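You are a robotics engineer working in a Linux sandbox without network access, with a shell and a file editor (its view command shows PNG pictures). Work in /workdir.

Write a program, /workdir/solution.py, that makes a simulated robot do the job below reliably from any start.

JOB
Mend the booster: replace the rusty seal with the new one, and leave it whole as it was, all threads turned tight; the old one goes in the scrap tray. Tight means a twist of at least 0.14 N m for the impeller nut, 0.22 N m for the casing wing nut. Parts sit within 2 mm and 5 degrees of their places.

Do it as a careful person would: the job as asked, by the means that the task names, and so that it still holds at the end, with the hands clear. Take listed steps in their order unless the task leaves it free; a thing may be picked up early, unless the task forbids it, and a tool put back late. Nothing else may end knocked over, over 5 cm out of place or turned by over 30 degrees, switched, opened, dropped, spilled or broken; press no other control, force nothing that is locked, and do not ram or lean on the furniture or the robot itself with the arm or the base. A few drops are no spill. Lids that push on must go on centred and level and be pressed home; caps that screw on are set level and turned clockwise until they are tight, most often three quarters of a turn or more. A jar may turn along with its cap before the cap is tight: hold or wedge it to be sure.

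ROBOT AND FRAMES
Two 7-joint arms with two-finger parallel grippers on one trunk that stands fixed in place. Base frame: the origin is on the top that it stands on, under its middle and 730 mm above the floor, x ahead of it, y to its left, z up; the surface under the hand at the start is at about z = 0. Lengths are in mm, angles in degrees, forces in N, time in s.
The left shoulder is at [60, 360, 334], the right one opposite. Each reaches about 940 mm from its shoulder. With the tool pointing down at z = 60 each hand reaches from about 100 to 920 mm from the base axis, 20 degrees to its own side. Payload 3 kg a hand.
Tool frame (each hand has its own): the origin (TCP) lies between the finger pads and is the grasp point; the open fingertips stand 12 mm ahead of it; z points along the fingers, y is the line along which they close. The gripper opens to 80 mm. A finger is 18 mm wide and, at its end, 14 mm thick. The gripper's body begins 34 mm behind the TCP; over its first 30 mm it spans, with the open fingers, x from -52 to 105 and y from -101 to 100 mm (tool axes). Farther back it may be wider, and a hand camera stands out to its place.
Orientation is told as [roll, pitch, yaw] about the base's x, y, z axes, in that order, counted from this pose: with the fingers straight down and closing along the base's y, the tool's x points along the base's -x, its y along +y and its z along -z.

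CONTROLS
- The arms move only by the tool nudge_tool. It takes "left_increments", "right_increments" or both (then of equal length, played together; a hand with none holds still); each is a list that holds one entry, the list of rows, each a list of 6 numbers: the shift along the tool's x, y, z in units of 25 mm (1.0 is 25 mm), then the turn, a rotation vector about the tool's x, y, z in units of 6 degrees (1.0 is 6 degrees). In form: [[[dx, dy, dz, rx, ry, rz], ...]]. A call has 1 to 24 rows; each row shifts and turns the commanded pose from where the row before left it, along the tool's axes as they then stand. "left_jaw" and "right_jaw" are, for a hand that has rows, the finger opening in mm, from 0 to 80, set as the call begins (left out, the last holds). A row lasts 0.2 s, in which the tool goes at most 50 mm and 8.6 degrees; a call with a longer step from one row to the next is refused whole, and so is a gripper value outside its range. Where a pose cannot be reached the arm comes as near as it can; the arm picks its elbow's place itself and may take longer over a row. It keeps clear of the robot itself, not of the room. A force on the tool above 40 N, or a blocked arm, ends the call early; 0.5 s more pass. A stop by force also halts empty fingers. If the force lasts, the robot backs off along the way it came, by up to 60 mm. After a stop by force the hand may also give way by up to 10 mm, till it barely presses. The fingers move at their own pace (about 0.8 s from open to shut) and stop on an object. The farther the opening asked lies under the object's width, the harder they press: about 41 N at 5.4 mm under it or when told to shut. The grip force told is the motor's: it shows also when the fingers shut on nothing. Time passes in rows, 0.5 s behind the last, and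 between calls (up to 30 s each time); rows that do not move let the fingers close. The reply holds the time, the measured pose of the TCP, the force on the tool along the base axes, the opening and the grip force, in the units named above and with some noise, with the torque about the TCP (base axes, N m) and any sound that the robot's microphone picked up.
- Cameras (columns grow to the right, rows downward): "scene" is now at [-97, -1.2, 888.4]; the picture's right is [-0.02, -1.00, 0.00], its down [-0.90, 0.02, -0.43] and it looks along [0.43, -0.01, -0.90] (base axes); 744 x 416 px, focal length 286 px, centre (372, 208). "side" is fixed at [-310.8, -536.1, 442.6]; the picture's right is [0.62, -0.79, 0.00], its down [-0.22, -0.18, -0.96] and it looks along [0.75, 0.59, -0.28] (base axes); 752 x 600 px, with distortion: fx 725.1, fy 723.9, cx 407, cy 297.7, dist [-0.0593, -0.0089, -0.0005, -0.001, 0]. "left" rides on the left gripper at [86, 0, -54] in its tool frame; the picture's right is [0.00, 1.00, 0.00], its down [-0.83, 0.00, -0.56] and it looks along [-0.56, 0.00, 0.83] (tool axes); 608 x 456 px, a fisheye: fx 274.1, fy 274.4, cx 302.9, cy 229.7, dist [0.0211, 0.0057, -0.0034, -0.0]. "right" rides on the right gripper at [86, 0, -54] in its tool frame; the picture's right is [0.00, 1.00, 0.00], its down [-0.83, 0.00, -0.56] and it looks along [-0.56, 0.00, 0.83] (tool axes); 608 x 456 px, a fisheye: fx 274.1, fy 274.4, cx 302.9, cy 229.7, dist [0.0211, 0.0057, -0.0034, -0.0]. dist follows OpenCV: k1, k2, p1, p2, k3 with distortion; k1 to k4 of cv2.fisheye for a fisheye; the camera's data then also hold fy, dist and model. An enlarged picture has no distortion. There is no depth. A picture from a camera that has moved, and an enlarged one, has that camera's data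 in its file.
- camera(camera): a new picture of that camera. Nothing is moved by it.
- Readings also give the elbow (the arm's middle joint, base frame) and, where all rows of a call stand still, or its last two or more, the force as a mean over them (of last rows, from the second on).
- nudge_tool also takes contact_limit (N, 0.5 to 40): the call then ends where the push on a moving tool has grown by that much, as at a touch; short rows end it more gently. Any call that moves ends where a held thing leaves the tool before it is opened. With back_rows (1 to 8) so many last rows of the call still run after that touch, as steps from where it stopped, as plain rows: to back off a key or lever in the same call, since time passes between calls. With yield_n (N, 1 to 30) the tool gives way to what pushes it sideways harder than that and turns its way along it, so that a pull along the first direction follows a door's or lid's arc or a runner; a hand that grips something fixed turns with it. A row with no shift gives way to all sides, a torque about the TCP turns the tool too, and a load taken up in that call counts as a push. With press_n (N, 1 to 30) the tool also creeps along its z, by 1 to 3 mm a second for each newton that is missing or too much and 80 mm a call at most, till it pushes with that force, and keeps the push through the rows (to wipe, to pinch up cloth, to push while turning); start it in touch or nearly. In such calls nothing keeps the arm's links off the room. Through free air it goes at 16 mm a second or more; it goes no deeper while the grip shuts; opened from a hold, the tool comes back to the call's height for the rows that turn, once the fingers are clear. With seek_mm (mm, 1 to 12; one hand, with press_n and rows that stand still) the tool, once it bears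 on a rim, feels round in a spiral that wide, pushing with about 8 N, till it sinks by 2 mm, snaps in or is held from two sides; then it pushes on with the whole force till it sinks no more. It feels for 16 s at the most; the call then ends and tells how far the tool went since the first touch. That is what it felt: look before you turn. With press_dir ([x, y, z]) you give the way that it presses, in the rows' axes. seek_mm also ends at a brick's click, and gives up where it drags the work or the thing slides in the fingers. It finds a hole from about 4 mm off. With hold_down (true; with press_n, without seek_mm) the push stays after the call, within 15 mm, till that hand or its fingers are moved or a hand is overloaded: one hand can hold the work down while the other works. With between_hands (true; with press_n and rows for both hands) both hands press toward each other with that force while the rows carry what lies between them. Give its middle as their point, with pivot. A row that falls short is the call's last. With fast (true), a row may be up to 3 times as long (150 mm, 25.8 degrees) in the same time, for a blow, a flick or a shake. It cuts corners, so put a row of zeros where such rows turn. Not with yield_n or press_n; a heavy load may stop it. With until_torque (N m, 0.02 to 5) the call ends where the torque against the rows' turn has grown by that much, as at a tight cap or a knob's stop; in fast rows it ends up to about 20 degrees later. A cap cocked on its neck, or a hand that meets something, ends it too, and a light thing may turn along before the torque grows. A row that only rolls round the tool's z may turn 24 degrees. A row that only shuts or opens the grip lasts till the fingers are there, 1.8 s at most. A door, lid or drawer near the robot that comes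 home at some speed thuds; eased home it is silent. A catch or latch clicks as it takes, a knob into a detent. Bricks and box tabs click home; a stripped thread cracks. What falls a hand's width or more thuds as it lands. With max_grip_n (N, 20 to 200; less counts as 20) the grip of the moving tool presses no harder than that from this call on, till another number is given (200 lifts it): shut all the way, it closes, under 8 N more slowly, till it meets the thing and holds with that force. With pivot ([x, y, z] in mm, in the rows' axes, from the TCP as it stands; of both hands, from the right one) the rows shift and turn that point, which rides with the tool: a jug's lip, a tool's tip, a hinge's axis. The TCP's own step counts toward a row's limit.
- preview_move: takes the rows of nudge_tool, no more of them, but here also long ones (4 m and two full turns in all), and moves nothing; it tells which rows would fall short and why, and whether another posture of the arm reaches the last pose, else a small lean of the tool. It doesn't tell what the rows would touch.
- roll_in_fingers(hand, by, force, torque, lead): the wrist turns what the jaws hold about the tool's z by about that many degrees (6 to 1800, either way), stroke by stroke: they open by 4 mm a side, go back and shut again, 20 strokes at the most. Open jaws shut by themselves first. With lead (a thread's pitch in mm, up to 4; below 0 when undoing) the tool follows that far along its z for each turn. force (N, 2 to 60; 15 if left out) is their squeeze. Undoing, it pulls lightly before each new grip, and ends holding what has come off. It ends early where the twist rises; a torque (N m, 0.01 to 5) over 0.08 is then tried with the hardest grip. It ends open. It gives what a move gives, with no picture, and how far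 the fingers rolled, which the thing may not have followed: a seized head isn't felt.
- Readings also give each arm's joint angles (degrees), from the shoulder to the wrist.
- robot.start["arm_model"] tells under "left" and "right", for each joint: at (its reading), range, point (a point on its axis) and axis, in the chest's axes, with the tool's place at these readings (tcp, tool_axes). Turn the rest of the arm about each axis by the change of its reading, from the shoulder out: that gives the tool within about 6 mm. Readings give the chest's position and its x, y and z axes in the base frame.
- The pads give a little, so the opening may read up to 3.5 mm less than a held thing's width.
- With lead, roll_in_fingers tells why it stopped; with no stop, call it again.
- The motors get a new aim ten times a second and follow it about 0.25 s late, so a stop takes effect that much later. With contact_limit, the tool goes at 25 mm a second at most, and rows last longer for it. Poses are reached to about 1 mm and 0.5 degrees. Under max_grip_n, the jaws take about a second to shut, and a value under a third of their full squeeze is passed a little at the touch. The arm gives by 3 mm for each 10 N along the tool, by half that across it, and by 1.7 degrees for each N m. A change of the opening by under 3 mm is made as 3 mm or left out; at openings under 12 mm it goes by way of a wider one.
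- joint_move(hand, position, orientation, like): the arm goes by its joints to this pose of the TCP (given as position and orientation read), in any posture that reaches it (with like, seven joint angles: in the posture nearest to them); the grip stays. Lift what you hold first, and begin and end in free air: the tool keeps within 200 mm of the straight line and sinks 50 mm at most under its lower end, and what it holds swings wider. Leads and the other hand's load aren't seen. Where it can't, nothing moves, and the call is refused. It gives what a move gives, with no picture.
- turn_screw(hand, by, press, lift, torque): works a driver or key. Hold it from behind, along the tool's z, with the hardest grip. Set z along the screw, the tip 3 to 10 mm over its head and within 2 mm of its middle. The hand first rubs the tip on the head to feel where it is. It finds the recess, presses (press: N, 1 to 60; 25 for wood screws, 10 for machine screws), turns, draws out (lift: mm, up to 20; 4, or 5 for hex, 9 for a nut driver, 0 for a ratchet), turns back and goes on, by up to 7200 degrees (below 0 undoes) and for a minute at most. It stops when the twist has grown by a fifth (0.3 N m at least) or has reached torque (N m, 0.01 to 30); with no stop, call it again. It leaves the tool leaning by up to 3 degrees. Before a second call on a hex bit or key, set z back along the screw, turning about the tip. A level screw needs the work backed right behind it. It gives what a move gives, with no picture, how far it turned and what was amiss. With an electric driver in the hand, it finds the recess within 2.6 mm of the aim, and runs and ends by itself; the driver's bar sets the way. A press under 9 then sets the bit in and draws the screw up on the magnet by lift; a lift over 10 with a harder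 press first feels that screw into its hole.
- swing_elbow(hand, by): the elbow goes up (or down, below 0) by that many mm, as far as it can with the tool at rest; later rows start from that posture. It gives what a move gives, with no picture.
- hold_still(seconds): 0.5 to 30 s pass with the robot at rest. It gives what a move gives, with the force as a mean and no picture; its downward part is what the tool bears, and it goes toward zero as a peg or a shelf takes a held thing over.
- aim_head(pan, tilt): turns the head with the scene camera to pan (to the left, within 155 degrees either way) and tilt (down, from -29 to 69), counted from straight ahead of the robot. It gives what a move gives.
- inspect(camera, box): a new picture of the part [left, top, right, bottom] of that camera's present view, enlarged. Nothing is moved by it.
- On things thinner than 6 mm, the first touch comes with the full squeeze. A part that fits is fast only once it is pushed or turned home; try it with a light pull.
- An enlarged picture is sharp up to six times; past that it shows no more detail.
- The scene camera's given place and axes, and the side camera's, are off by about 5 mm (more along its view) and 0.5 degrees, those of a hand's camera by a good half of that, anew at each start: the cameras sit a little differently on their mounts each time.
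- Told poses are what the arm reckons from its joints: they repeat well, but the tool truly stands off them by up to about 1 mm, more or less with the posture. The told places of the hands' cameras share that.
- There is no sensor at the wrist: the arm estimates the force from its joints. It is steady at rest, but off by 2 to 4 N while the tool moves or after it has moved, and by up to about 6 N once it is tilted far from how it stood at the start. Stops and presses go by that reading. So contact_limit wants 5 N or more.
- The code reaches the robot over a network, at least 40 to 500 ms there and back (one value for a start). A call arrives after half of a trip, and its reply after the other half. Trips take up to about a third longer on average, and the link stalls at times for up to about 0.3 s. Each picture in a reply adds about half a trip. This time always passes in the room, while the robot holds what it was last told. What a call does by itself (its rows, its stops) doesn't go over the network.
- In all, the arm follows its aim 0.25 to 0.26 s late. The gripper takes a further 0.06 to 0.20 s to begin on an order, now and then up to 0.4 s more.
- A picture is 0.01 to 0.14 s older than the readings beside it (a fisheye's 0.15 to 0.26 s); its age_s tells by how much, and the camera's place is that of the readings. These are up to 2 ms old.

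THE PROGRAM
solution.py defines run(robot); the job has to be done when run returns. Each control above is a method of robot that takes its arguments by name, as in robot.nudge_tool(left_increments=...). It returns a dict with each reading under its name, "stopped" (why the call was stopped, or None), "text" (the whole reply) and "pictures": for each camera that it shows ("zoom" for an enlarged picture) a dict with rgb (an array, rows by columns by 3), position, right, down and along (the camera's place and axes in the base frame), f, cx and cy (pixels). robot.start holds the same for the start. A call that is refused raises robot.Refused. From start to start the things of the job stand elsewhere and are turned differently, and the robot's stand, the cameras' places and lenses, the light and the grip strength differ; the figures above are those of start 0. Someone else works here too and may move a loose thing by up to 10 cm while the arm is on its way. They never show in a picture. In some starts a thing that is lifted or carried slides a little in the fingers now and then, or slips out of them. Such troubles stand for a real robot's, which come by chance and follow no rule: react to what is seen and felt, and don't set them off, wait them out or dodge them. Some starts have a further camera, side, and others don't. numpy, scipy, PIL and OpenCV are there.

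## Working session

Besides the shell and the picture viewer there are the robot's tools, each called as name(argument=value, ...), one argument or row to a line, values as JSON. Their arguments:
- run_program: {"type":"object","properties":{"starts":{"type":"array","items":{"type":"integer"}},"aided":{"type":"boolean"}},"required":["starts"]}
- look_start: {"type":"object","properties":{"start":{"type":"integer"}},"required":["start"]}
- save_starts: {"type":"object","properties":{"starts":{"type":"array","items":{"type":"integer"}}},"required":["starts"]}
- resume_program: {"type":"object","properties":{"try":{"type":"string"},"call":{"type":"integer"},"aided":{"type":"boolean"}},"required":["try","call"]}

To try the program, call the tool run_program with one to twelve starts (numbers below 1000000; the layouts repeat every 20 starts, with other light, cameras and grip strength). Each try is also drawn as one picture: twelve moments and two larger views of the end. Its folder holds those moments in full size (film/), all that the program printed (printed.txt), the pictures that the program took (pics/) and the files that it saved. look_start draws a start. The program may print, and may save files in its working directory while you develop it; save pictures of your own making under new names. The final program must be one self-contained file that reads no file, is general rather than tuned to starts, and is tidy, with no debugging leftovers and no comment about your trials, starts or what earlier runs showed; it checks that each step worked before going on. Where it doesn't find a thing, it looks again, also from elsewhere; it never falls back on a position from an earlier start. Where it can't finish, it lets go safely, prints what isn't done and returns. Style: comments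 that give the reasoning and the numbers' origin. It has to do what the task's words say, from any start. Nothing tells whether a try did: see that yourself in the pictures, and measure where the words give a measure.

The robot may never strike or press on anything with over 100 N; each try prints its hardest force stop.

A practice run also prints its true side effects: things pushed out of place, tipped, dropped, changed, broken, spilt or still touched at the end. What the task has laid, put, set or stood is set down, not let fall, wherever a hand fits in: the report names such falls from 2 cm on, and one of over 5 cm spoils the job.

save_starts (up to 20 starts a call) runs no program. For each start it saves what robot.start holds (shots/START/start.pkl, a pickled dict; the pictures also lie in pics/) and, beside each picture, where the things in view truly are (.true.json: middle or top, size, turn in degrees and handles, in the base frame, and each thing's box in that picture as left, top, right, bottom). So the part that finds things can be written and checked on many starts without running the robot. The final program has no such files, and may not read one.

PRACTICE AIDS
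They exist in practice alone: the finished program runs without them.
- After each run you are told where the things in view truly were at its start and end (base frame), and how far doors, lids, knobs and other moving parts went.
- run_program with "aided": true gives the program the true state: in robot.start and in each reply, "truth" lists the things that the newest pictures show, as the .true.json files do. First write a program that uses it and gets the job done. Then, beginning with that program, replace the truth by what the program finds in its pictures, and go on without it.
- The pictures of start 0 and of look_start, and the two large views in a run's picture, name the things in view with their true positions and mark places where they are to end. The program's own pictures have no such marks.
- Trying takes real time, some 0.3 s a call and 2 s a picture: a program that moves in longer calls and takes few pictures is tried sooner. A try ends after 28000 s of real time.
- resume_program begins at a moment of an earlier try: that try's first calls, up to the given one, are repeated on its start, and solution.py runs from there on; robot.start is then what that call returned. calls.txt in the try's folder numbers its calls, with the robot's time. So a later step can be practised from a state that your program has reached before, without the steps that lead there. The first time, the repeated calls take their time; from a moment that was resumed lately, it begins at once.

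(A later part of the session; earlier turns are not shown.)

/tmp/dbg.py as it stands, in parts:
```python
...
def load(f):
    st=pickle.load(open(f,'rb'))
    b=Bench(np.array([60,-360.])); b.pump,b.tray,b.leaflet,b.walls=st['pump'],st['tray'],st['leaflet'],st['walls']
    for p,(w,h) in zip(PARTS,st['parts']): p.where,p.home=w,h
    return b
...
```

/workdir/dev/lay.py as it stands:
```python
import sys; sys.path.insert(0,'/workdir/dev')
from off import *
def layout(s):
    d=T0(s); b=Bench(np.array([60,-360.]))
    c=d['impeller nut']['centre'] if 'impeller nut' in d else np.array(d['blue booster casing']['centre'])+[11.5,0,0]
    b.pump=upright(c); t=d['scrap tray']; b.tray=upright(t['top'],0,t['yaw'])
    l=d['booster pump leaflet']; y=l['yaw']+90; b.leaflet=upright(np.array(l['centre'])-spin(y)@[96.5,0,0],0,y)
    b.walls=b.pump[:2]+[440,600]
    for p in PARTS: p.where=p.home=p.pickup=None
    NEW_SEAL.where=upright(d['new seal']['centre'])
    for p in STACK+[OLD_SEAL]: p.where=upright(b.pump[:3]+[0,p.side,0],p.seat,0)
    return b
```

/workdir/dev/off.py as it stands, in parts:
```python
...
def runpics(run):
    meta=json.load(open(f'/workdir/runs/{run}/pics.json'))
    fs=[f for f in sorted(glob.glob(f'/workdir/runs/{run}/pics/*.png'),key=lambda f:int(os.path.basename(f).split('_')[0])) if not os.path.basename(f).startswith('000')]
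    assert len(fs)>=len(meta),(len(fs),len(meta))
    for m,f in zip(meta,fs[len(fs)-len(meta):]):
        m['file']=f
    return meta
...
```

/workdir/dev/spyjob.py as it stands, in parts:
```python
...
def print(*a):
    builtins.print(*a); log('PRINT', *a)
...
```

```bash
cd /workdir && cat src/80_job.py
```

```text
# ------------------------------------------------------------------ the job

PUSH = 28.0  # a push fit takes up to 25 N; the robot stops at 40
GIVE = 0.3  # mm that the arm yields along the tool for each N
LOWEST = 102.0  # for the TCP over the shaft: below it the camera's bracket meets a stud
TRAY_FLOOR = 4.0
TURNS = 5.5  # that a nut runs freely; both threads have about six
DOUBT = 0.4  # N m: the twist's reading scatters by 0.1, and this is four times that
SHUT = (4, 0, 0)  # a twirl's wait for the fingers: 0.8 s


class Job(Hand):
    """The work on the pump."""

    # -- getting to know the bench

    def survey(self):
        """With both arms out of the way, the head camera shows roughly where everything is."""
        left, bench = Arm(self.robot, 'left'), self.bench
        left.go(pose(left.aim, max(left.aim[2], 400), 0), pose((430, 380), 650, 0))
        self.arm.go(pose(self.arm.aim, max(self.arm.aim[2], 400), 0), pose((470, -400), 480, 0), jaw=80)
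        self.robot.aim_head(pan=0, tilt=64)
        head = View(self.robot.camera(camera='scene')['pictures']['scene'])
        head.learn_wood()
        bench.pump, bench.leaflet, bench.tray = spot_pump(head)[1], spot_leaflet(head)[1], spot_tray(head)[1]
        bench.walls, NEW_SEAL.where = spot_walls(head), spot_seal(head)[1]

    def measure_pump(self):
        """Views all round the pump give its place and the hand camera's mounting error together."""
        bench, views = self.bench, []
        self.arm.go(pose(bench.pump, 400, 45), pose(bench.pump, 260, 90), rest=1)
        self.camera.learn_wood()
        view = self.camera.look(bench.pump[:3] + [0, 0, 135], 100)
        starts = [upright(bench.pump, 0, yaw) for yaw in range(-12, 13, 3)]
        rough = search(view, closed_pump(), starts, grid(35, 1), 1.0)[0][1]
        for shift, z, yaw in (((0, 0), 178, 90), ((0, 0), 178, 0), ((0, 0), 178, 180),
                              ((0, 55), 190, 90), ((-45, -15), 215, 90), ((45, -15), 215, 90)):
            if not self.arm.go(pose(rough[:2] + shift, z, yaw), rest=1):
                raise Trouble(f'the arm was stopped over the pump ({self.arm.stop})')
            views.append(self.camera.look(rough[:3] + [0, 0, 137], 85))
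        self.camera.error, pump, shares = calibrate(views, closed_pump(), rough)
        if np.median(shares) < SEEN:
            raise Trouble("the pump couldn't be measured")
        # The head camera's error shifts all that it saw alike.
        for where in (bench.leaflet, bench.tray, NEW_SEAL.where):
            where[:2] += pump[:2] - bench.pump[:2]
        bench.pump = pump
        for part in STACK + [OLD_SEAL]:
            part.where = self.seat(part)

    def share_bench(self, seal):
        """Plan where the parts will stand, so that the hand keeps its room at the new seal and the tray.

        The casing takes most room, so it gets the first place that leaves some for all the others.
        """
        self.find(seal)
        stripped = self.bench.cloud(*PARTS)
        seal.pickup, OLD_SEAL.home = self.choose_grip(seal, stripped), self.choose_tray_pose(OLD_SEAL, stripped)
        leans = {part: 0.0 for part in STACK[::-1] if part is not CASING}
        if seal.pickup[4]:
            leans = {seal: seal.pickup[4], **leans}
        for CASING.home in self.homes(CASING):
            for part, lean in leans.items():
                part.home = next(self.homes(part, lean), None)
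                if part.home is None:
                    break
            else:
                return
            for part in leans:
                part.home = None
        raise Trouble('there is no room on the bench for the parts')

    def seat(self, part):
        pump = self.bench.pump
        return upright(pump[:3] + spin(pump[3]) @ [0, part.side, 0], part.seat, pump[3])

    def work_yaw(self, part):
        """The studs must pass beside the hand's body; with the casing, the camera must see both lugs."""
        return self.bench.pump[3] + (0 if part is CASING else 90)

    def on_pump(self, part):
        """Look whether a part is on its shaft or stud, and note its height and yaw there.

        One that has slipped may lie askew and stand in the hand's way, so the first look is from afar.
        """
        seat, close = self.seat(part), max(SHAFT_TOP, part.seat + part.height) + 32
        for z in [TRAVEL] * part.lost + [close]:
            above = pose(seat, z, self.work_yaw(part))
            if gap(self.arm.aim, seat) < 3 and self.arm.aim[2] > z - 8:
                self.follow([[above]], step=20, jaw=part.jaw)
            else:
                self.travel(above, jaw=part.jaw)
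            view = self.camera.look(seat[:3] + [0, 0, part.height], part.radius + 22)
            lifts = np.outer(np.arange(-2, STUD_TOP - part.seat, 0.5), [0, 0, 1])
            where, share = fit(view, part, seat, lifts, 0.5, 180 if part.pitch else 0)
            if share < 0.45:  # less than on the bench, as the shaft hides some of it
                return False
        # The picture tells heights to about a millimetre; the finer check is by touch.
        part.where = upright(seat, where[2] if where[2] > part.seat + 2.5 else part.seat, where[3])
        part.lost = False
        return True

    def is_seated(self, part):
        return self.on_pump(part) and part.where[2] == part.seat

    # -- nuts

    def grip_nut(self, nut, offset):
        """Grip a nut on its thread, with the wrist about `offset` degrees from the middle of its range."""
        yaw = self.arm.middle_yaw(nut.where) + offset
        target = pose(nut.where, nut.where[2] + nut.grip, yaw + wrap(nut.where[3] - yaw, nut.period))
        self.arm.go(backed(target, 30))
        if not self.grasp(nut, target):
            raise Mishap(f"the {nut.name} couldn't be gripped")

    def stroke(self, nut, turn, **options):
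        """Shut the fingers and turn, following the thread."""
        wait = [SHUT] if self.arm.opening > nut.width + 4 else []
        return self.arm.twirl(*wait, (math.ceil(abs(turn) / 23), turn, nut.pitch * turn / 360), (1, 0, 0),
                              jaw=0, **options)

    def regrip(self, nut, foot, turn):
        """Open, and roll the hand back round a nut whose foot is at that height."""
        arm = self.arm
        target = pose(self.seat(nut), max(foot, nut.seat) + nut.grip, arm.aim[3])
        lift = 5 if nut.side else 0  # for the fingers' shanks to pass over the casing's inlet
        shift = arm.rows([target + [0, 0, lift, 0, 0]])
        arm.aim, arm.aim_axes = target + [0, 0, lift, 0, 0], tool_axes(target[3])
        if not arm.twirl((3, 0, 0), (math.ceil(abs(turn) / 23), turn, 0), (2, 0, -lift),
                         jaw=nut.jaw, lead_in=shift):
            self.release(upright(target, foot))
            raise Mishap(f'the fingers were stopped at the {nut.name}')
        arm.trim(0.6)

    def is_fast(self):
        """A light pull. The arm gives some 3 mm for 10 N, so on a threaded nut the hand stays behind."""
        before = self.arm.position[2]
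        self.arm.twirl((2, 0, 3.5), (1, 0, 0))
        return self.arm.position[2] - before < 2.2

    def unscrew(self, nut):
        """Half a turn brings wings and flats back as they stood, so that is the length of a stroke."""
        foot, end = nut.where[2], self.arm.middle_yaw(nut.where) + 90
        loose = nut.seat + 3.8 * nut.pitch  # from here on it may be off its thread
        self.grip_nut(nut, -30)
        if foot > loose and not self.is_fast():
            return
        for _ in range(24):
            turn = end - self.arm.aim[3]
            self.stroke(nut, turn)
            foot += 0.85 * nut.pitch * turn / 360  # the nut lags in the fingers
            if foot > loose and not self.is_fast():
                return
            self.regrip(nut, foot, -180)
        self.release(self.seat(nut))
        raise Trouble(f"the {nut.name} doesn't come off")

    def start_thread(self, nut):
        """Set the held nut on its thread and turn it till it takes. Returns how far it has turned."""
        arm = self.arm
        turn = arm.middle_yaw(self.seat(nut)) - 90 - arm.aim[3]
        for _ in range(3):
            self.lower(nut.seat + 3 * nut.pitch, 6)
            self.stroke(nut, turn)
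            if self.is_fast():
                return -turn
            arm.twirl((math.ceil(-turn / 23), -turn, 0))
        raise Mishap(f"the {nut.name} doesn't take its thread")

    def drive(self, nut, free, twist):
        """Turn the held nut down, fast for the `free` degrees and then in steps, till that twist is felt.

        The robot's own torque stop is set off by a fast stroke's noise, so it serves only as a guard.
        """
        arm, foot = self.arm, self.carried()[2]
        end = arm.middle_yaw(self.seat(nut)) - 90
        for _ in range(150):
            if arm.aim[3] < end + 2:
                self.regrip(nut, foot, 180)
            before = arm.aim[3]
            self.stroke(nut, -min(max(free, 8), before - end), until_torque=0.7)
            free -= before - arm.aim[3]
            foot -= nut.pitch * (before - arm.aim[3]) / 360
            # The impeller nut's flats force the fingers apart at about 0.45 N m, and then turn no more.
            if arm.twist > twist or arm.opening > nut.width + 1.2:
                break
        else:
            self.release(self.seat(nut))
            raise Trouble(f"the {nut.name} doesn't get tight")
        self.release(self.seat(nut))
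        if not self.is_seated(nut):
            raise Mishap(f'the {nut.name} binds before it is down')

    def tighten(self, nut):
        if not self.is_seated(nut):
            raise Trouble(f"the {nut.name} isn't on its seat")
        self.grip_nut(nut, 40)
        self.drive(nut, 0, nut.tight + DOUBT)

    # -- taking apart

    def take_off(self, part):
        """Take a part that `on_pump` has just seen off its shaft or stud."""
        if part.pitch:
            self.unscrew(part)
            return
        if not self.grasp(part, pose(part.where, part.where[2] + part.grip, self.arm.aim[3])):
            raise Mishap(f"the {part.name} couldn't be gripped")
        if not self.move(self.arm.raised(STUD_TOP + 3 - self.carried()[2]), step=4):
            self.release(self.carried())
            raise Mishap(f"the {part.name} doesn't come off")

    def remove(self, part):
        """Get a part off the pump and standing on the bench."""
        self.reserve(part)
        if self.on_pump(part):
            self.take_off(part)
            self.park()
            return
        self.find(part)
        if self.bench.hinders(part, part.where):
            self.take(part)
            self.park()

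    def tray_poses(self, part):
        """Poses for setting a part on the tray's floor; close to the shoulder the hand has to lean."""
        tray = self.bench.tray
        for lean in (0, 12, 20, 28):
            dip = part.radius * math.sin(math.radians(lean))  # of its rim, from which it rocks upright
            for shift in sorted(grid(30, 10), key=np.linalg.norm):
                spot = tray[:3] + spin(tray[3]) @ shift + [0, 0, TRAY_FLOOR + dip]
                yield from (backed(pose(spot, spot[2], yaw, lean), part.grip) for yaw in self.yaws(spot, tray[3]))

    def choose_tray_pose(self, part, cloud):
        target = self.choose(self.tray_poses(part), hand_boxes(part.jaw, part), cloud, 4)
        if target is None:
            raise Trouble('the hand has no room at the scrap tray')
        return target

    def scrap(self, part):
        """Stand the old seal in the tray, and see that it is there."""
        if self.on_pump(part):
            self.take_off(part)
        else:
            self.take(part)
        self.find_tray()
        self.set_down(self.choose_tray_pose(part, self.bench.cloud()))
        self.find_tray()
        where = self.sight(part, upright(self.bench.tray, TRAY_FLOOR), 42, 0)
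        if where is None:
            raise Mishap(f"the {part.name} isn't to be seen in the tray")
        part.where = where

    # -- putting together

    def present(self, part):
        """Fetch a part and hold it squarely, 3 over the studs' tips."""
        over = upright(self.seat(part), STUD_TOP + 3, self.bench.pump[3])
        self.take(part)
        yaw = self.work_yaw(part)
        if part is CASING:  # it has to face as it did
            yaw = self.yaws(over, over[3] - self.hold[3], 360)[0]
        elif part.pitch:  # for a long first stroke
            yaw = self.arm.middle_yaw(over) + 140
        self.travel(self.bring(over + [0, 0, 5, 0, 0, 0], yaw))
        if self.has_slid():
            raise Mishap(f'the {part.name} has slid in the fingers')
        self.arm.settle(self.bring(over, yaw))

    def lower(self, depth, force):
        """Slide the held part down to that height of its foot. Returns how far short it stops."""
        self.move(self.arm.raised(depth - self.carried()[2] - GIVE * force), step=1.5, contact_limit=force)
        return self.carried()[2] - depth

    def press_home(self, part, force):
        """Push on a part's top with the fingertips. Returns how far over its seat it then stands."""
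        arm = self.arm
        above = pose(self.seat(part), *arm.aim[2:4])
        arm.go(above, rest=2, jaw=16)  # the shaft is 12 thick
        touch = part.seat + part.height + FINGERTIP
        arm.go(pose(above, touch - GIVE * force, above[3]), step=1.5, rest=2, contact_limit=force + 2)
        short = arm.position[2] - touch
        arm.go(above, step=10)
        arm.rebase()
        return short

    def push_on(self, part):
        """Slide the held part down its shaft or studs, and press it home if it is a tight fit."""
        depth = max(part.seat, LOWEST + GIVE * PUSH - part.grip)
        if self.lower(depth, 7) > 1 and self.carried()[2] < SHAFT_TOP - 3:  # else it stands on the tip
            self.lower(depth, PUSH)
        short = self.carried()[2] - part.seat
        if short > part.guided:
            raise Mishap(f"the {part.name} doesn't go on")
        self.release(self.carried())
        for force in (PUSH, PUSH + 4, PUSH + 8):
            if short > 0.9:
                short = self.press_home(part, force)
        if short > 1.5 or not self.is_seated(part):  # of the 2 mm allowed, 0.5 is left to the measurement
            raise Mishap(f"the {part.name} doesn't go home")

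    def install(self, part):
        if part.where[2] > 50 and self.on_pump(part):  # left askew by the last try
            self.remove(part)
        self.present(part)
        if part.pitch:
            free = 360 * TURNS - self.start_thread(part)
            # One wing nut alone would tilt the casing, so the first is only run up snug for now.
            self.drive(part, free, DOUBT if part is RIGHT_NUT else part.tight + DOUBT)
        else:
            self.push_on(part)
        part.home = part.pickup = None

    # -- the whole

    def empty_hand(self):
        if self.held:
            self.move(self.arm.raised(max(STUD_TOP + 3 - self.carried()[2], 0)), step=4)
            self.park()

    def persist(self, step, part):
        """Do a step; after a mishap set down what is in the hand and begin it again."""
        for _ in range(5):
            try:
                self.empty_hand()
                step(part)
                return
            except Mishap as mishap:
                print(f'Trying again: {mishap}.')
                last = mishap
        raise Trouble(last)

    def plan(self):
        steps = [('find', self.share_bench, NEW_SEAL)]
        steps += [('take off', self.remove, part) for part in STACK]
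        steps += [('scrap', self.scrap, OLD_SEAL)]
        steps += [('put on', self.install, part) for part in [NEW_SEAL] + STACK[::-1]]
        return steps + [('tighten', self.tighten, nut) for nut in (RIGHT_NUT, LEFT_NUT)]

    def withdraw(self):
        """Set down whatever is still held, and lift the hand clear."""
        try:
            self.empty_hand()
        except Trouble as trouble:
            print(f'Not set aside: {trouble}.')
        if self.held:  # then on whatever lies under it
            self.arm.go(self.arm.raised(-self.carried()[2] - 3), step=3, contact_limit=8)
            if self.arm.stop != 'out of reach':
                self.release(self.carried())
        self.arm.go(aloft(self.arm.aim), pose(aloft(self.arm.aim), 330, self.arm.aim[3]))


def mend(job):
    steps = job.plan()
    try:
        job.survey()
        job.measure_pump()
        job.find_tray()
        while steps:
            job.persist(*steps[0][1:])
            steps.pop(0)
        print('The booster is mended.')
    except Trouble as trouble:
        print(f'Stopped: {trouble}. Not done: ' + ', '.join(f'{verb} the {part.name}' for verb, _, part in steps))
    job.withdraw()


def run(robot):
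    mend(Job(robot))
```

```bash
cd /workdir; ls dev; ls runs | tail -60
```

```text
base.py
devtools.py
ed.py
full.py
lay.py
mk.sh
mont.py
off.py
plansim.py
ps.sh
sl.sh
spyjob.py
t10.py
t11.py
t12.py
t13.py
t20.py
t21.py
t30.py
t31.py
t32.py
t33.py
t34.py
t35.py
t9.py
tw.py
025_start178
025_start21
025_start42
025_start63
025_start84
026_start4
027_start4
028_start220
028_start221
028_start223
028_start224
028_start226
028_start227
028_start229
028_start232
028_start234
028_start235
028_start236
028_start238
029_start7
030_start2
031_start2
032_start2
033_start240
033_start241
033_start243
033_start244
033_start245
033_start247
033_start251
033_start252
033_start254
033_start255
033_start257
033_start259
034_start300
034_start301
034_start302
034_start303
034_start305
034_start306
034_start308
034_start309
034_start313
034_start314
034_start316
034_start319
035_start301
036_start236
036_start241
036_start244
036_start247
036_start255
036_start324
036_start327
036_start330
036_start332
036_start335
036_start337
036_start338
```

```bash
cd /workdir && cat dev/mk.sh dev/full.py dev/devtools.py dev/spyjob.py dev/off.py dev/ed.py dev/t34.py dev/t35.py dev/sl.sh
```

```text
#!/bin/bash
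# mk.sh test.py [state.pkl]
cd /workdir
{ cat src/*.py dev/devtools.py dev/spyjob.py
if [ -n "$2" ]; then python3 - "$2" <<'PY'
import sys,pickle,base64,zlib,numpy as np
s=pickle.load(open(sys.argv[1],'rb'))
s['lens']=dict(s['lens']); s['lens']['rgb']=np.zeros(np.shape(s['lens']['rgb'])[:2]+(3,),np.uint8)
print('STATE = %r'%base64.b64encode(zlib.compress(pickle.dumps(s))).decode())
PY
fi
cat $1; } > solution.py; python3 -m py_compile solution.py && python3 -m pyflakes solution.py 2>/dev/null | head
def run(robot):
    mend(dev_job(robot))


# ---- development only
import builtins, json, pickle
_log = open('log.txt', 'w')
def log(*a):
    builtins.print(*[np.round(x, 2) if isinstance(x, (np.ndarray, float)) else x for x in a], file=_log, flush=True)
np.set_printoptions(suppress=True, linewidth=200)
def extra(rep):
    return ' | '.join(l for l in rep['text'].split('\n') if not l.startswith(('time_s','left_','right_','chest ','head pan','left joints','right joints','stops so far','stopped in','hardest press')))
class Spy:
    def __init__(s, robot):
        s.r = robot; s.start = robot.start; s.Refused = robot.Refused; s.n = 0; s.truth = {}; s.note(robot.start); s.pics = []
    def note(s, rep):
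        seen = {}
        for t in rep.get('truth', []) or []: seen.setdefault(t['name'], []).append(t)
        s.truth.update(seen); s.seen = seen
    def __getattr__(s, name):
        def call(**kw):
            s.n += 1
            rep = getattr(s.r, name)(**kw)
            if rep.get('pictures'):
                s.note(rep)
                log('  #%d %s %s' % (s.n, name, kw.get('camera')))
                s.pics.append({'n': s.n, 'tag': getattr(Spy, 'tag', ''), 'truth': rep.get('truth'), 'cam': kw.get('camera'), 'box': kw.get('box'),
                               'read': {k: v for k, v in rep.items() if k.startswith(('left_', 'right_'))},
                               'pic': [{k: (np.asarray(v).tolist() if k != 'model' else v) for k, v in p.items() if k != 'rgb'} for p in rep['pictures'].values()][0]})
                json.dump(s.pics, open('pics.json', 'w'))
            elif name == 'preview_move':
                log('  #%d preview' % s.n, rep['text'][:300].replace('\n', ' | '))
            else:
                h = 'left' if 'left_increments' in kw or kw.get('hand') == 'left' else 'right'
                o = {k: v for k, v in kw.items() if 'incr' not in k}
                log('  #%d t%.0f' % (s.n, rep['time_s']), name[:5], h[0], len(kw.get(h + '_increments', [[]])[0]), ' '.join('%s=%s' % (k.replace(h + '_', ''), v) for k, v in o.items()), rep[h + '_position'], rep[h + '_orientation'], 'F', rep[h + '_ft_force'], 'Mz', rep[h + '_moment'][2], 'op', rep[h + '_opening'], 'g', rep[h + '_gripper_force'], 'q', [round(q) for q in rep[h + '_joint angles']], 'el', [round(q) for q in rep[h + '_elbow']], (rep["stopped"] or "")[14:].replace("the force on the tool changed by as much as was asked","TOUCH").replace("the commanded pose","cmd").replace(" (right hand)","")[:150], extra(rep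)[:250])
            return rep
        return call


# dev: log every fit against the truth, and fall back on the truth
TN = {'left wing nut': 'casing wing nut', 'right wing nut': 'casing wing nut', 'casing': 'blue booster casing', 'impeller nut': 'impeller nut',
      'impeller': 'closed pump impeller', 'spacer': 'white seal spacer', 'rusty seal': 'rusty seal', 'new seal': 'new seal'}
SPY = None; CHEAT = False
def true_where(part, near, seen=True):
    ts = (SPY.seen if seen else SPY.truth).get(TN[part.name], [])
    if not ts: return None
    t = min(ts, key=lambda t: gap(t['centre'], near))
    yaw = t["yaw"] + (0 if "wing" in part.name else 90)
    c = np.array(t['centre'], float)
    if part.name == 'casing': c += spin(yaw) @ [11.3, 0, 0]
    return np.array([c[0], c[1], t['foot_top_z'][0], yaw, t.get('tilt', 0), 0])
def note_fit(kind, part, where, share, guess):
    t = true_where(part, guess)
    SPY.pics[-1].update(kind=kind, part=part.name, where=list(map(float, where)), guess=list(map(float, guess)), share=share, true=None if t is None else t.tolist(), error=list(map(float, JOB.camera.error)), wood=None if JOB.camera.wood is None else list(map(float, JOB.camera.wood)))
    json.dump(SPY.pics, open('pics.json', 'w'))
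    log('FIT', kind, part.name, where, 'share %.2f' % share, 'guess', np.round(where - guess, 1), 'true', t)
    return t
_fit = fit
def fit(view, part, guess, shifts, step, turn):
    where, share = _fit(view, part, guess, shifts, step, turn)
    note_fit('pump' if shifts[:, 2].any() else 'fit%d' % round(np.abs(shifts).max()), part, where, share, guess)
    return where, share
_persist = Job.persist
def persist(self, step, part):
    log('STEP', step.__name__, part.name, SPY.n); save_state(self, 'state_%s_%s.pkl' % (step.__name__, part.name.replace(' ', '_')))
    return _persist(self, step, part)
Job.persist = persist
def print(*a):
    builtins.print(*a); log('PRINT', *a)
_slide = Hand.has_slid
def has_slid(self):
    r = _slide(self)
    note_fit('held', self.held, self.carried(), float(r), self.carried()); log('SLIDE', r)
    return r
Hand.has_slid = has_slid
_is_bare = Hand.is_bare
def is_bare(self, spot, radius):
    r = _is_bare(self, spot, radius); SPY.pics[-1].update(kind='bare', where=list(map(float, spot)), radius=radius); json.dump(SPY.pics, open('pics.json', 'w')); log('BARE', spot, r); return r
Hand.is_bare = is_bare
_share = Job.share_bench
def share_bench(self, seal):
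    _share(self, seal); log('HOMES', *[(p.name, p.home) for p in PARTS], seal.pickup)
Job.share_bench = share_bench
def dev_job(robot):
    global SPY, JOB
    SPY = Spy(robot); JOB = Job(SPY); return JOB
def save_state(job, name='state.pkl'):
    pickle.dump(dict(error=job.camera.error, wood=job.camera.wood, lens=dict(job.camera.lens, rgb=np.zeros(np.shape(job.camera.lens['rgb'])[:2] + (0,), np.uint8)), mount=job.camera.mount, offset=job.camera.offset, pump=job.bench.pump, tray=job.bench.tray, leaflet=job.bench.leaflet, walls=job.bench.walls,
                     parts=[(p.where, p.home) for p in PARTS], pickup=NEW_SEAL.pickup, aim=job.arm.aim, n=SPY.n, held=PARTS.index(job.held) if job.held else None, hold=job.hold), open(name, 'wb'))
def load_job(robot):
    global SPY, JOB
    import base64, zlib
    s = pickle.loads(zlib.decompress(base64.b64decode(STATE)))
    SPY = Spy(robot)
    SPY.start = dict(robot.start, arm_model={'right': {'point': [[60, -360, 0]]}, 'left': {'point': [[60, 360, 0]]}}, pictures={'right': s['lens']})
    JOB = job = Job(SPY)
    c = job.camera; c.error, c.wood, c.mount, c.offset = s['error'], s['wood'], s['mount'], s['offset']
    b = job.bench; b.pump, b.tray, b.leaflet = s['pump'], s['tray'], s['leaflet']; b.walls = s.get('walls', s['pump'][:2] + [438, 600])
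    for p, (w, h) in zip(PARTS, s['parts']): p.where, p.home = w, h
    NEW_SEAL.pickup = s.get('pickup')
    if s.get('held') is not None: job.held, job.hold = PARTS[s['held']], s['hold']
    for k, v in s.get('more', {}).items(): setattr(job, k, v)
    job.arm.aim = s['aim'].copy(); job.arm.rebase()
    return job
# offline helpers
import sys,json,glob,os,math,numpy as np,cv2
src=''.join(open(f).read() for f in sorted(glob.glob('/workdir/src/*.py')))
exec(compile(src,'src','exec'),globals())
np.set_printoptions(suppress=True,linewidth=200,precision=2)
def loadpic(f):
    d=json.load(open(f[:-4]+'.json'));d['rgb']=cv2.imread(f)[:,:,::-1].copy();return d
def runpics(run):
    meta=json.load(open(f'/workdir/runs/{run}/pics.json'))
    fs=[f for f in sorted(glob.glob(f'/workdir/runs/{run}/pics/*.png'),key=lambda f:int(os.path.basename(f).split('_')[0])) if not os.path.basename(f).startswith('000')]
    assert len(fs)>=len(meta),(len(fs),len(meta))
    for m,f in zip(meta,fs[len(fs)-len(meta):]):
        m['file']=f
    return meta
def pic(m):
    d=dict(m['pic']);d['rgb']=cv2.imread(m['file'])[:,:,::-1].copy();return d
def tru(m,name): return [t for t in (m['truth'] or []) if name in t['name']]
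def draw(view,strokes,half=None,out=600,weights=None):
    mid,n=view.outline(strokes)
    c=(mid.min(0)+mid.max(0))/2;half=half or (mid.max(0)-mid.min(0)).max()*0.62
    k=out/(2*half);M=np.array([[k,0,-k*(c[0]-half)],[0,k,-k*(c[1]-half)]])
    im=cv2.warpAffine(view.rgb.astype(np.uint8)[:,:,::-1].copy(),M,(out,out),flags=cv2.INTER_CUBIC)
    for i,p in enumerate(mid@M[:,:2].T+M[:,2]):
        cv2.circle(im,(int(p[0]*16),int(p[1]*16)),20,(0,255,0) if weights is None or weights[i]>0 else (0,0,255),-1,cv2.LINE_AA,4)
    return im
def sheet(ims,n,out='/tmp/m1.png',labels=None):
    H=max(i.shape[0] for i in ims);W=max(i.shape[1] for i in ims);R=(len(ims)+n-1)//n
    M=np.zeros((R*H,n*W,3),np.uint8)
    for k,i in enumerate(ims):
        y,x=k//n*H,k%n*W;M[y:y+i.shape[0],x:x+i.shape[1]]=i
        if labels: cv2.putText(M,str(labels[k]),(x+3,y+14),0,0.5,(0,255,255),1)
    cv2.imwrite(out,M)
def tune(obs,build,p,reach=0.4):
    """obs: [(view,where)], build(p)->strokes"""
    p=np.array(p,float)
    for it in range(2):
        ms=[match(v,placed(build(p),w),max(reach*v.scale(w[:3]),1.5)) for v,w in obs]
        p0=p.copy()
        p=least_squares(lambda q:np.concatenate([(q-p0)*2]+[misfit(v,placed(build(q),w),m) for (v,w),m in zip(obs,ms)]),p,loss='soft_l1',f_scale=.5).x
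    return p,np.mean([(m[2]>0).mean() for m in ms])
def T0(s):
    d={}
    for t in json.load(open(f'/workdir/shots/{s%20}/pics/000_scene.true.json'))['things']: d.setdefault(t['name'],t)
    return d
def fits(pattern,part,kinds=None):
    out=[]
    for d in sorted(glob.glob('/workdir/runs/'+pattern)):
        if not os.path.exists(d+'/pics.json'): continue
        for m in runpics(os.path.basename(d)):
            if part in m.get('part','-') and (part!='impeller' or m['part']==part) and (kinds is None or m['kind'] in kinds):
                m['run']=os.path.basename(d);out.append(m)
    return out
def vw(m): return View(pic(m),np.array(m['error']),np.array(m['wood']))
def hough(obs,rs,zs,arc=180,top=12):
    from scipy.ndimage import maximum_filter
    A=np.zeros((len(rs),len(zs)))
    for v,w in obs:
        f=bearing(w,v.place)-w[3]
        for i,r in enumerate(rs):
            S=np.array([placed(circle(r,z,count=48,arc=(f-arc,f+arc)),w) for z in zs])
            mid,n=v.outline(S);a,b=v.contrast(mid,n,1.0);A[i]+=(a/(a+15)-.5*b/(b+15)).mean(1)
    A/=len(obs);pk=np.argwhere((A==maximum_filter(A,5)))
    pk=sorted(pk,key=lambda p:-A[tuple(p)])[:top]
    print(' '.join('(%.2f,%.2f)%.2f'%(rs[i],zs[j],A[i,j]) for i,j in pk))
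J='/workdir/src/80_job.py';H='/workdir/src/70_hand.py';P='/workdir/src/40_parts.py';A='/workdir/src/20_arm.py';V='/workdir/src/30_vision.py';B='/workdir/src/60_bench.py';C='/workdir/src/50_coarse.py'
def sub(f,a,b):
    s=open(f).read();assert s.count(a)==1,(f,a,s.count(a));open(f,'w').write(s.replace(a,b))
def cut(f,a,b,new):
    s=open(f).read();i=s.index(a);j=s.index(b,i) if b else len(s);open(f,'w').write(s[:i]+new+s[j:])
def run(robot):
    job = dev_job(robot); arm = job.arm
    rng = np.random.default_rng(int(abs(robot.start['right_position'][0] * 10)))
    job.survey(); job.measure_pump(); job.find_tray(); job.persist(job.share_bench, NEW_SEAL)
    def truth(part, avoid):
        job.robot.camera(camera='scene'); job.robot.camera(camera='right')
        ts = [t for t in SPY.truth.get(TN[part.name], []) if all(gap(t['centre'], a) > 3 for a in avoid)]
        return ts[0] if ts else None
    avoid = [job.seat(RIGHT_NUT)]
    for part in STACK + [OLD_SEAL]:
        try:
            for k in range(3):
                if not job.on_pump(part): raise Trouble('not on pump')
                log('STEP drop', part.name, SPY.n); save_state(job, 'state_drop_%s_%d.pkl' % (part.name.replace(' ', '_'), k))
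                job.take_off(part)
                if k == 2:
                    job.park(); break
                job.move(arm.raised(rng.uniform(3, 30)))
                side = rng.normal(0, 2.0, 2) * (k + 0.3)
                log('DROPAT', SPY.n); save_state(job, 'state_held_%s_%d.pkl' % (part.name.replace(' ', '_'), k))
                job.held = None
                arm.go(arm.aim + [*side, 70, 0, 0], step=35, jaw=part.width + 8, rest=8)
                arm.go(pose(job.bench.pump, 260, arm.aim[3]))
                t = truth(part, avoid if part.side else [])
                rel = np.array(t['centre']) - job.seat(part)[:3] * [1, 1, 0]
                print('DROP', part.name, k, rel.round(), 'tilt', t['tilt'], 'yaw', t['yaw'], t['foot_top_z'], SPY.n)
                part.where = upright(t['centre'], t['foot_top_z'][0], t['yaw'])
                save_state(job, 'state_fell_%s_%d.pkl' % (part.name.replace(' ', '_'), k))
                if np.hypot(*rel[:2]) > (14 if part is CASING else 3) or t['tilt'] > 8:
                    if part is LEFT_NUT: avoid = [t['centre']]
                    if job.bench.holds(part.where):
                        job.hover(part.where)
                        for r in (130, 40):
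                            job.camera.look(np.array(t['centre']), r)
                            SPY.pics[-1].update(kind='fallen%d' % r, part=part.name, true=t, error=list(map(float, job.camera.error)), wood=list(map(float, job.camera.wood)), pump=list(map(float, job.bench.pump)))
                        json.dump(SPY.pics, open('pics.json', 'w'))
                    break
            if part is LEFT_NUT and k == 2: avoid = [part.where]
        except Trouble as e:
            print('TROUBLE', part.name, e)
            if not part.side: break
    job.withdraw()
def run(robot):
    job = load_job(robot); arm = job.arm
    part = LEFT_NUT
    for k in range(4):
        if k and not job.on_pump(part): print('not on pump'); break
        job.take_off(part)
        job.move(arm.raised(15))
        job.robot.camera(camera='right')
        print(k, SPY.n, arm.position, arm.opening, [(t['centre'], t['tilt']) for t in SPY.seen.get(TN[part.name], [])])
        job.held = None
        arm.go(arm.aim + [0, 0, 70, 0, 0], step=35, jaw=part.width + 8, rest=8)
#!/bin/bash
# short log: drop joints, orientation, previews
sed -E 's/ q \[[^]]*\] el \[[^]]*\]//; s/nudge r //; s/contact_limit/cl/; s/; cmd now lies on the row.s line, as far along as the tool got//' "$1" | grep -v -e 'inspect' -e 'every row is in reach' | cut -c1-${2:-170}
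```

```bash
cd /workdir && ls runs/036_start335 | head -30; for d in runs/028_* runs/033_* runs/036_*; do n=$(grep -c "slipped" $d/printed.txt 2>/dev/null); [ "$n" != "0" ] && { echo "== $d"; cat $d/printed.txt | cut -c1-220; }; done
```

```text
calls.txt
film
film.png
log.txt
pics
pics.json
printed.txt
solution.py
state_install_new_seal.pkl
state_remove_casing.pkl
state_remove_impeller.pkl
state_remove_impeller_nut.pkl
state_remove_left_wing_nut.pkl
state_remove_right_wing_nut.pkl
state_remove_spacer.pkl
state_scrap_rusty_seal.pkl
state_share_bench_new_seal.pkl
== runs/028_start236
Trying again: the impeller slipped out of the fingers.
Trying again: the casing slipped out of the fingers.
Trying again: the casing slipped out of the fingers.
The booster is mended.
== runs/033_start241
Trying again: the impeller nut slipped out of the fingers.
Trying again: the arm was stopped on its way (out of reach).
Trying again: the arm was stopped on its way (out of reach).
Stopped: the impeller nut isn't to be seen standing anywhere. Not done: take off the impeller nut, take off the impeller, take off the spacer, scrap the rusty seal, put on the new seal, put on the spacer, put on the impe
== runs/033_start243
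Trying again: the casing has slid in the fingers.
Trying again: the casing has slid in the fingers.
Trying again: the left wing nut slipped out of the fingers.
The booster is mended.
== runs/033_start244
Trying again: the impeller nut slipped out of the fingers.
Stopped: the hand has no room to take the impeller nut. Not done: put on the impeller nut, put on the casing, put on the right wing nut, put on the left wing nut, tighten the right wing nut, tighten the left wing nut
== runs/036_start241
Trying again: the impeller slipped out of the fingers.
The booster is mended.
== runs/036_start335
Trying again: the new seal slipped out of the fingers.
Stopped: the hand has no room to take the new seal. Not done: put on the new seal, put on the spacer, put on the impeller, put on the impeller nut, put on the casing, put on the right wing nut, put on the left wing nut, 
```

```bash
cd /workdir && cp -r src /tmp/src_v5 && cat > /tmp/a.py <<'E'
import sys; sys.path.insert(0,'/workdir/dev')
from off import *
for d in sorted(glob.glob('/workdir/runs/034*')):
    for m in runpics(os.path.basename(d)):
        if m.get('kind')=='fallen40': print(os.path.basename(d), m['part'], m['true'], np.shape(cv2.imread(m['file'])))
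E
python3 /tmp/a.py; cat dev/ps.sh; cat dev/plansim.py | head -90; python3 - <<'E'
import pickle
s=pickle.load(open('/workdir/shots/0/start.pkl','rb'))
print(s['arm_model']['right'])
E
```

```text
034_start300 right wing nut {'name': 'casing wing nut', 'centre': [305.0, 98.0, 143.0], 'size': [37.0, 16.0, 20.0], 'yaw': -2.0, 'tilt': 0, 'foot_top_z': [133.0, 152.0]} (608, 608, 3)
034_start300 casing {'name': 'blue booster casing', 'centre': [294.0, 40.0, 127.0], 'size': [135.0, 103.0, 68.0], 'yaw': -90.0, 'tilt': 15, 'foot_top_z': [79.0, 175.0]} (608, 608, 3)
034_start303 right wing nut {'name': 'casing wing nut', 'centre': [252.0, 43.0, 130.0], 'size': [37.0, 16.0, 20.0], 'yaw': -167.0, 'tilt': 135, 'foot_top_z': [111.0, 149.0]} (608, 608, 3)
034_start303 casing {'name': 'blue booster casing', 'centre': [243.0, -5.0, 126.0], 'size': [135.0, 103.0, 68.0], 'yaw': -111.0, 'tilt': 30, 'foot_top_z': [61.0, 190.0]} (608, 608, 3)
034_start305 right wing nut {'name': 'casing wing nut', 'centre': [416.0, 222.0, 11.0], 'size': [37.0, 16.0, 20.0], 'yaw': 143.0, 'tilt': 70, 'foot_top_z': [-9.0, 30.0]} (608, 608, 3)
034_start305 casing {'name': 'blue booster casing', 'centre': [228.0, 84.0, 126.0], 'size': [135.0, 103.0, 68.0], 'yaw': -75.0, 'tilt': 27, 'foot_top_z': [69.0, 184.0]} (608, 608, 3)
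034_start306 left wing nut {'name': 'casing wing nut', 'centre': [344.0, 32.0, 10.0], 'size': [37.0, 16.0, 20.0], 'yaw': 38.0, 'tilt': 0, 'foot_top_z': [0.0, 20.0]} (608, 608, 3)
034_start306 casing {'name': 'blue booster casing', 'centre': [97.0, -176.0, 32.0], 'size': [135.0, 103.0, 68.0], 'yaw': -160.0, 'tilt': 142, 'foot_top_z': [-46.0, 111.0]} (608, 608, 3)
034_start306 rusty seal {'name': 'rusty seal', 'centre': [305.0, -61.0, 121.0], 'size': [28.0, 28.0, 16.0], 'yaw': -89.0, 'tilt': 19, 'foot_top_z': [108.0, 134.0]} (608, 608, 3)
034_start308 right wing nut {'name': 'casing wing nut', 'centre': [305.0, 98.0, 143.0], 'size': [37.0, 16.0, 20.0], 'yaw': 70.0, 'tilt': 0, 'foot_top_z': [133.0, 152.0]} (608, 608, 3)
034_start309 right wing nut {'name': 'casing wing nut', 'centre': [218.0, -40.0, 12.0], 'size': [37.0, 16.0, 20.0], 'yaw': 175.0, 'tilt': 26, 'foot_top_z': [-1.0, 26.0]} (608, 608, 3)
034_start313 right wing nut {'name': 'casing wing nut', 'centre': [220.0, 74.0, 6.0], 'size': [37.0, 16.0, 20.0], 'yaw': -36.0, 'tilt': 117, 'foot_top_z': [-5.0, 18.0]} (608, 608, 3)
034_start316 right wing nut {'name': 'casing wing nut', 'centre': [480.0, -168.0, 10.0], 'size': [37.0, 16.0, 20.0], 'yaw': -104.0, 'tilt': 0, 'foot_top_z': [0.0, 20.0]} (608, 608, 3)
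034_start316 rusty seal {'name': 'rusty seal', 'centre': [306.0, 141.0, 123.0], 'size': [28.0, 28.0, 16.0], 'yaw': -89.0, 'tilt': 21, 'foot_top_z': [108.0, 137.0]} (608, 608, 3)
034_start319 right wing nut {'name': 'casing wing nut', 'centre': [305.0, 98.0, 143.0], 'size': [37.0, 16.0, 20.0], 'yaw': -5.0, 'tilt': 0, 'foot_top_z': [133.0, 153.0]} (608, 608, 3)
034_start319 impeller {'name': 'closed pump impeller', 'centre': [306.0, 24.0, 111.0], 'size': [58.0, 58.0, 12.0], 'yaw': -23.0, 'tilt': 73, 'foot_top_z': [72.0, 151.0]} (608, 608, 3)
export OMP_NUM_THREADS=1; cd /workdir; (python3 dev/plansim.py $1 0 1 2 3 4 5 6 7 8 9 > /tmp/a.txt 2>&1 &  python3 dev/plansim.py $1 10 11 12 13 14 15 16 17 18 19 > /tmp/b.txt 2>&1; wait); cat /tmp/a.txt /tmp/b.txt | cut -c1-230
import sys,time; sys.path.insert(0,'/workdir/dev')
from lay import *
OWN=np.array([[60,360,z,101] for z in range(0,420,30)]+[[60,360,333,118]]+[[0,0,z,35] for z in range(0,120,20)],float)
class FArm(Arm):
    def __init__(s): s.shoulder=np.array([60,-360.]); s.opening=80; s.n=0; s.stop=''
    def can_reach(s,*targets):
        poses=between(s.aim,targets,10,3)
        if min(map(s.span,poses))<min(FOLDED,s.span(s.aim)-1): return False
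        s.n+=1
        if max(map(s.span,poses))>785: return False
        if any(abs(p[3]-s.middle_yaw(p))>162 for p in poses): return False
        return JOB.bench.clearance(poses[::2]+poses[-1:],hand_boxes(80)[2:],OWN)>0
    def untwist(s): pass
    def raise_elbow(s): pass
    def trim(s,g): pass
    def go(s,*t,jaw=None,**o):
        s.aim=t[-1].copy(); s.top=max([getattr(s,'top',0)]+[p[2] for p in t])
        if jaw is not None: s.opening=jaw
        return True
class FJob(Job):
    def __init__(s,b): s.arm=FArm(); s.bench=b; s.held=None; s.arm.aim=pose(b.pump,215,90)
    def is_bare(s,*a): return True
    def find(s,p): s.hover(p.where)
def carry(job,part,target):
    job.held=part; job.arm.opening=part.width; part.where=None; job.travel(backed(target,25)); job.arm.aim=target.copy(); job.held=None
def fetch(job,part,out):
    job.hover(part.where); t=job.choose_grip(part,job.bench.cloud(part))
    c=job.bench.clearance([t],hand_boxes(part.jaw),job.bench.cloud(part))
    if t[4] or c<10: out.append('%s lean%d c%.0f'%(part.name,t[4],c))
    if t[4]:
        if len(out)>9: raise Trouble('loop')
        job.reserve(part,t[4]); job.travel(backed(t,50),jaw=part.jaw); job.arm.aim=t.copy()
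        h=part.home.copy(); h[4]=t[4]; h[2]=t[2]; carry(job,part,h); 
        c=job.bench.clearance([h],hand_boxes(part.jaw),job.bench.cloud(part)); out.append('repark c%.0f'%c)
        part.where=upright(part.home,0,part.home[3]); return fetch(job,part,out)
    job.travel(backed(t,50),jaw=part.jaw); job.arm.aim=t.copy()
    carry(job,part,pose(job.seat(part),140+part.grip,job.work_yaw(part))); part.where=job.seat(part); part.home=part.pickup=None
def sim(s,rng=None):
    global JOB
    b=layout(s)
    if rng is not None:
        b.leaflet[:2]+=rng.normal(0,4,2); b.leaflet[3]+=rng.normal(0,1)
    JOB=job=FJob(b); out=[]; t0=time.time()
    try:
        job.hover(b.tray); job.share_bench(NEW_SEAL)
        out.append(' '.join('%d,%d'%tuple(p.home[:2]) for p in STACK))
        for part in STACK:
            job.reserve(part); job.travel(pose(job.seat(part),180,job.work_yaw(part)),jaw=part.jaw)
            job.arm.aim[3]=job.arm.middle_yaw(job.seat(part))+90 if part.pitch else job.arm.aim[3]
            carry(job,part,part.home); part.where=upright(part.home,0,part.home[3]+(rng.uniform(-29,29) if rng is not None and part.side else 0))
        part=OLD_SEAL; job.travel(pose(job.seat(part),170,90),jaw=35); job.held=part; part.where=None; job.arm.opening=27; job.hold=np.array([0,0,20,0,0.])
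        job.hover(b.tray); t=job.choose_tray_pose(part,b.cloud())
        if t is None: raise Trouble('tray')
        if t[4]: out.append('tray lean %d'%t[4])
        carry(job,part,t); part.where=upright(t,4); job.hover(b.tray)
        for part in [NEW_SEAL]+STACK[::-1]: fetch(job,part,out)
    except Trouble as e: out.append('FAIL %s'%e)
    print(s,'prev',job.arm.n,'top',int(job.arm.top),'%.0fs'%(time.time()-t0),' | '.join(out),flush=True)
if __name__=='__main__':
    seed=int(sys.argv[1])
    for s in map(int,sys.argv[2:]): sim(s,np.random.default_rng(seed*100+s) if seed else None)
{'at': [4.44, 3.66, 4.53, 114.57, -0.34, 61.74, 9.13], 'range': [[-164.0, 164.0], [-99.0, 99.0], [-164.0, 164.0], [6.0, 174.0], [-164.0, 164.0], [-33.0, 179.0], [-209.0, 119.0]], 'point': [[60.0, -360.0, 0.0], [60.0, -360.0, 0.0], [80.1, -358.4, 315.4], [161.4, -345.6, 310.1], [534.1, -286.3, 201.2], [534.1, -286.3, 201.2], [621.1, -272.4, 94.3]], 'axis': [[0.0, 0.0, 1.0], [-0.0774, 0.997, 0.0], [0.0636, 0.0049, 0.998], [-0.1557, 0.9878, 0.005], [0.87, 0.1395, -0.4729], [-0.1585, 0.9874, -0.0002], [0.0006, -0.0001, -1.0]], 'slides': [False, False, False, False, False, False, False], 'tcp': [621.1, -272.4, -5.7], 'tool_axes': [[-1.0, 0.0003, -0.0006], [0.0003, 1.0, -0.0001], [0.0006, -0.0001, -1.0]]}
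```

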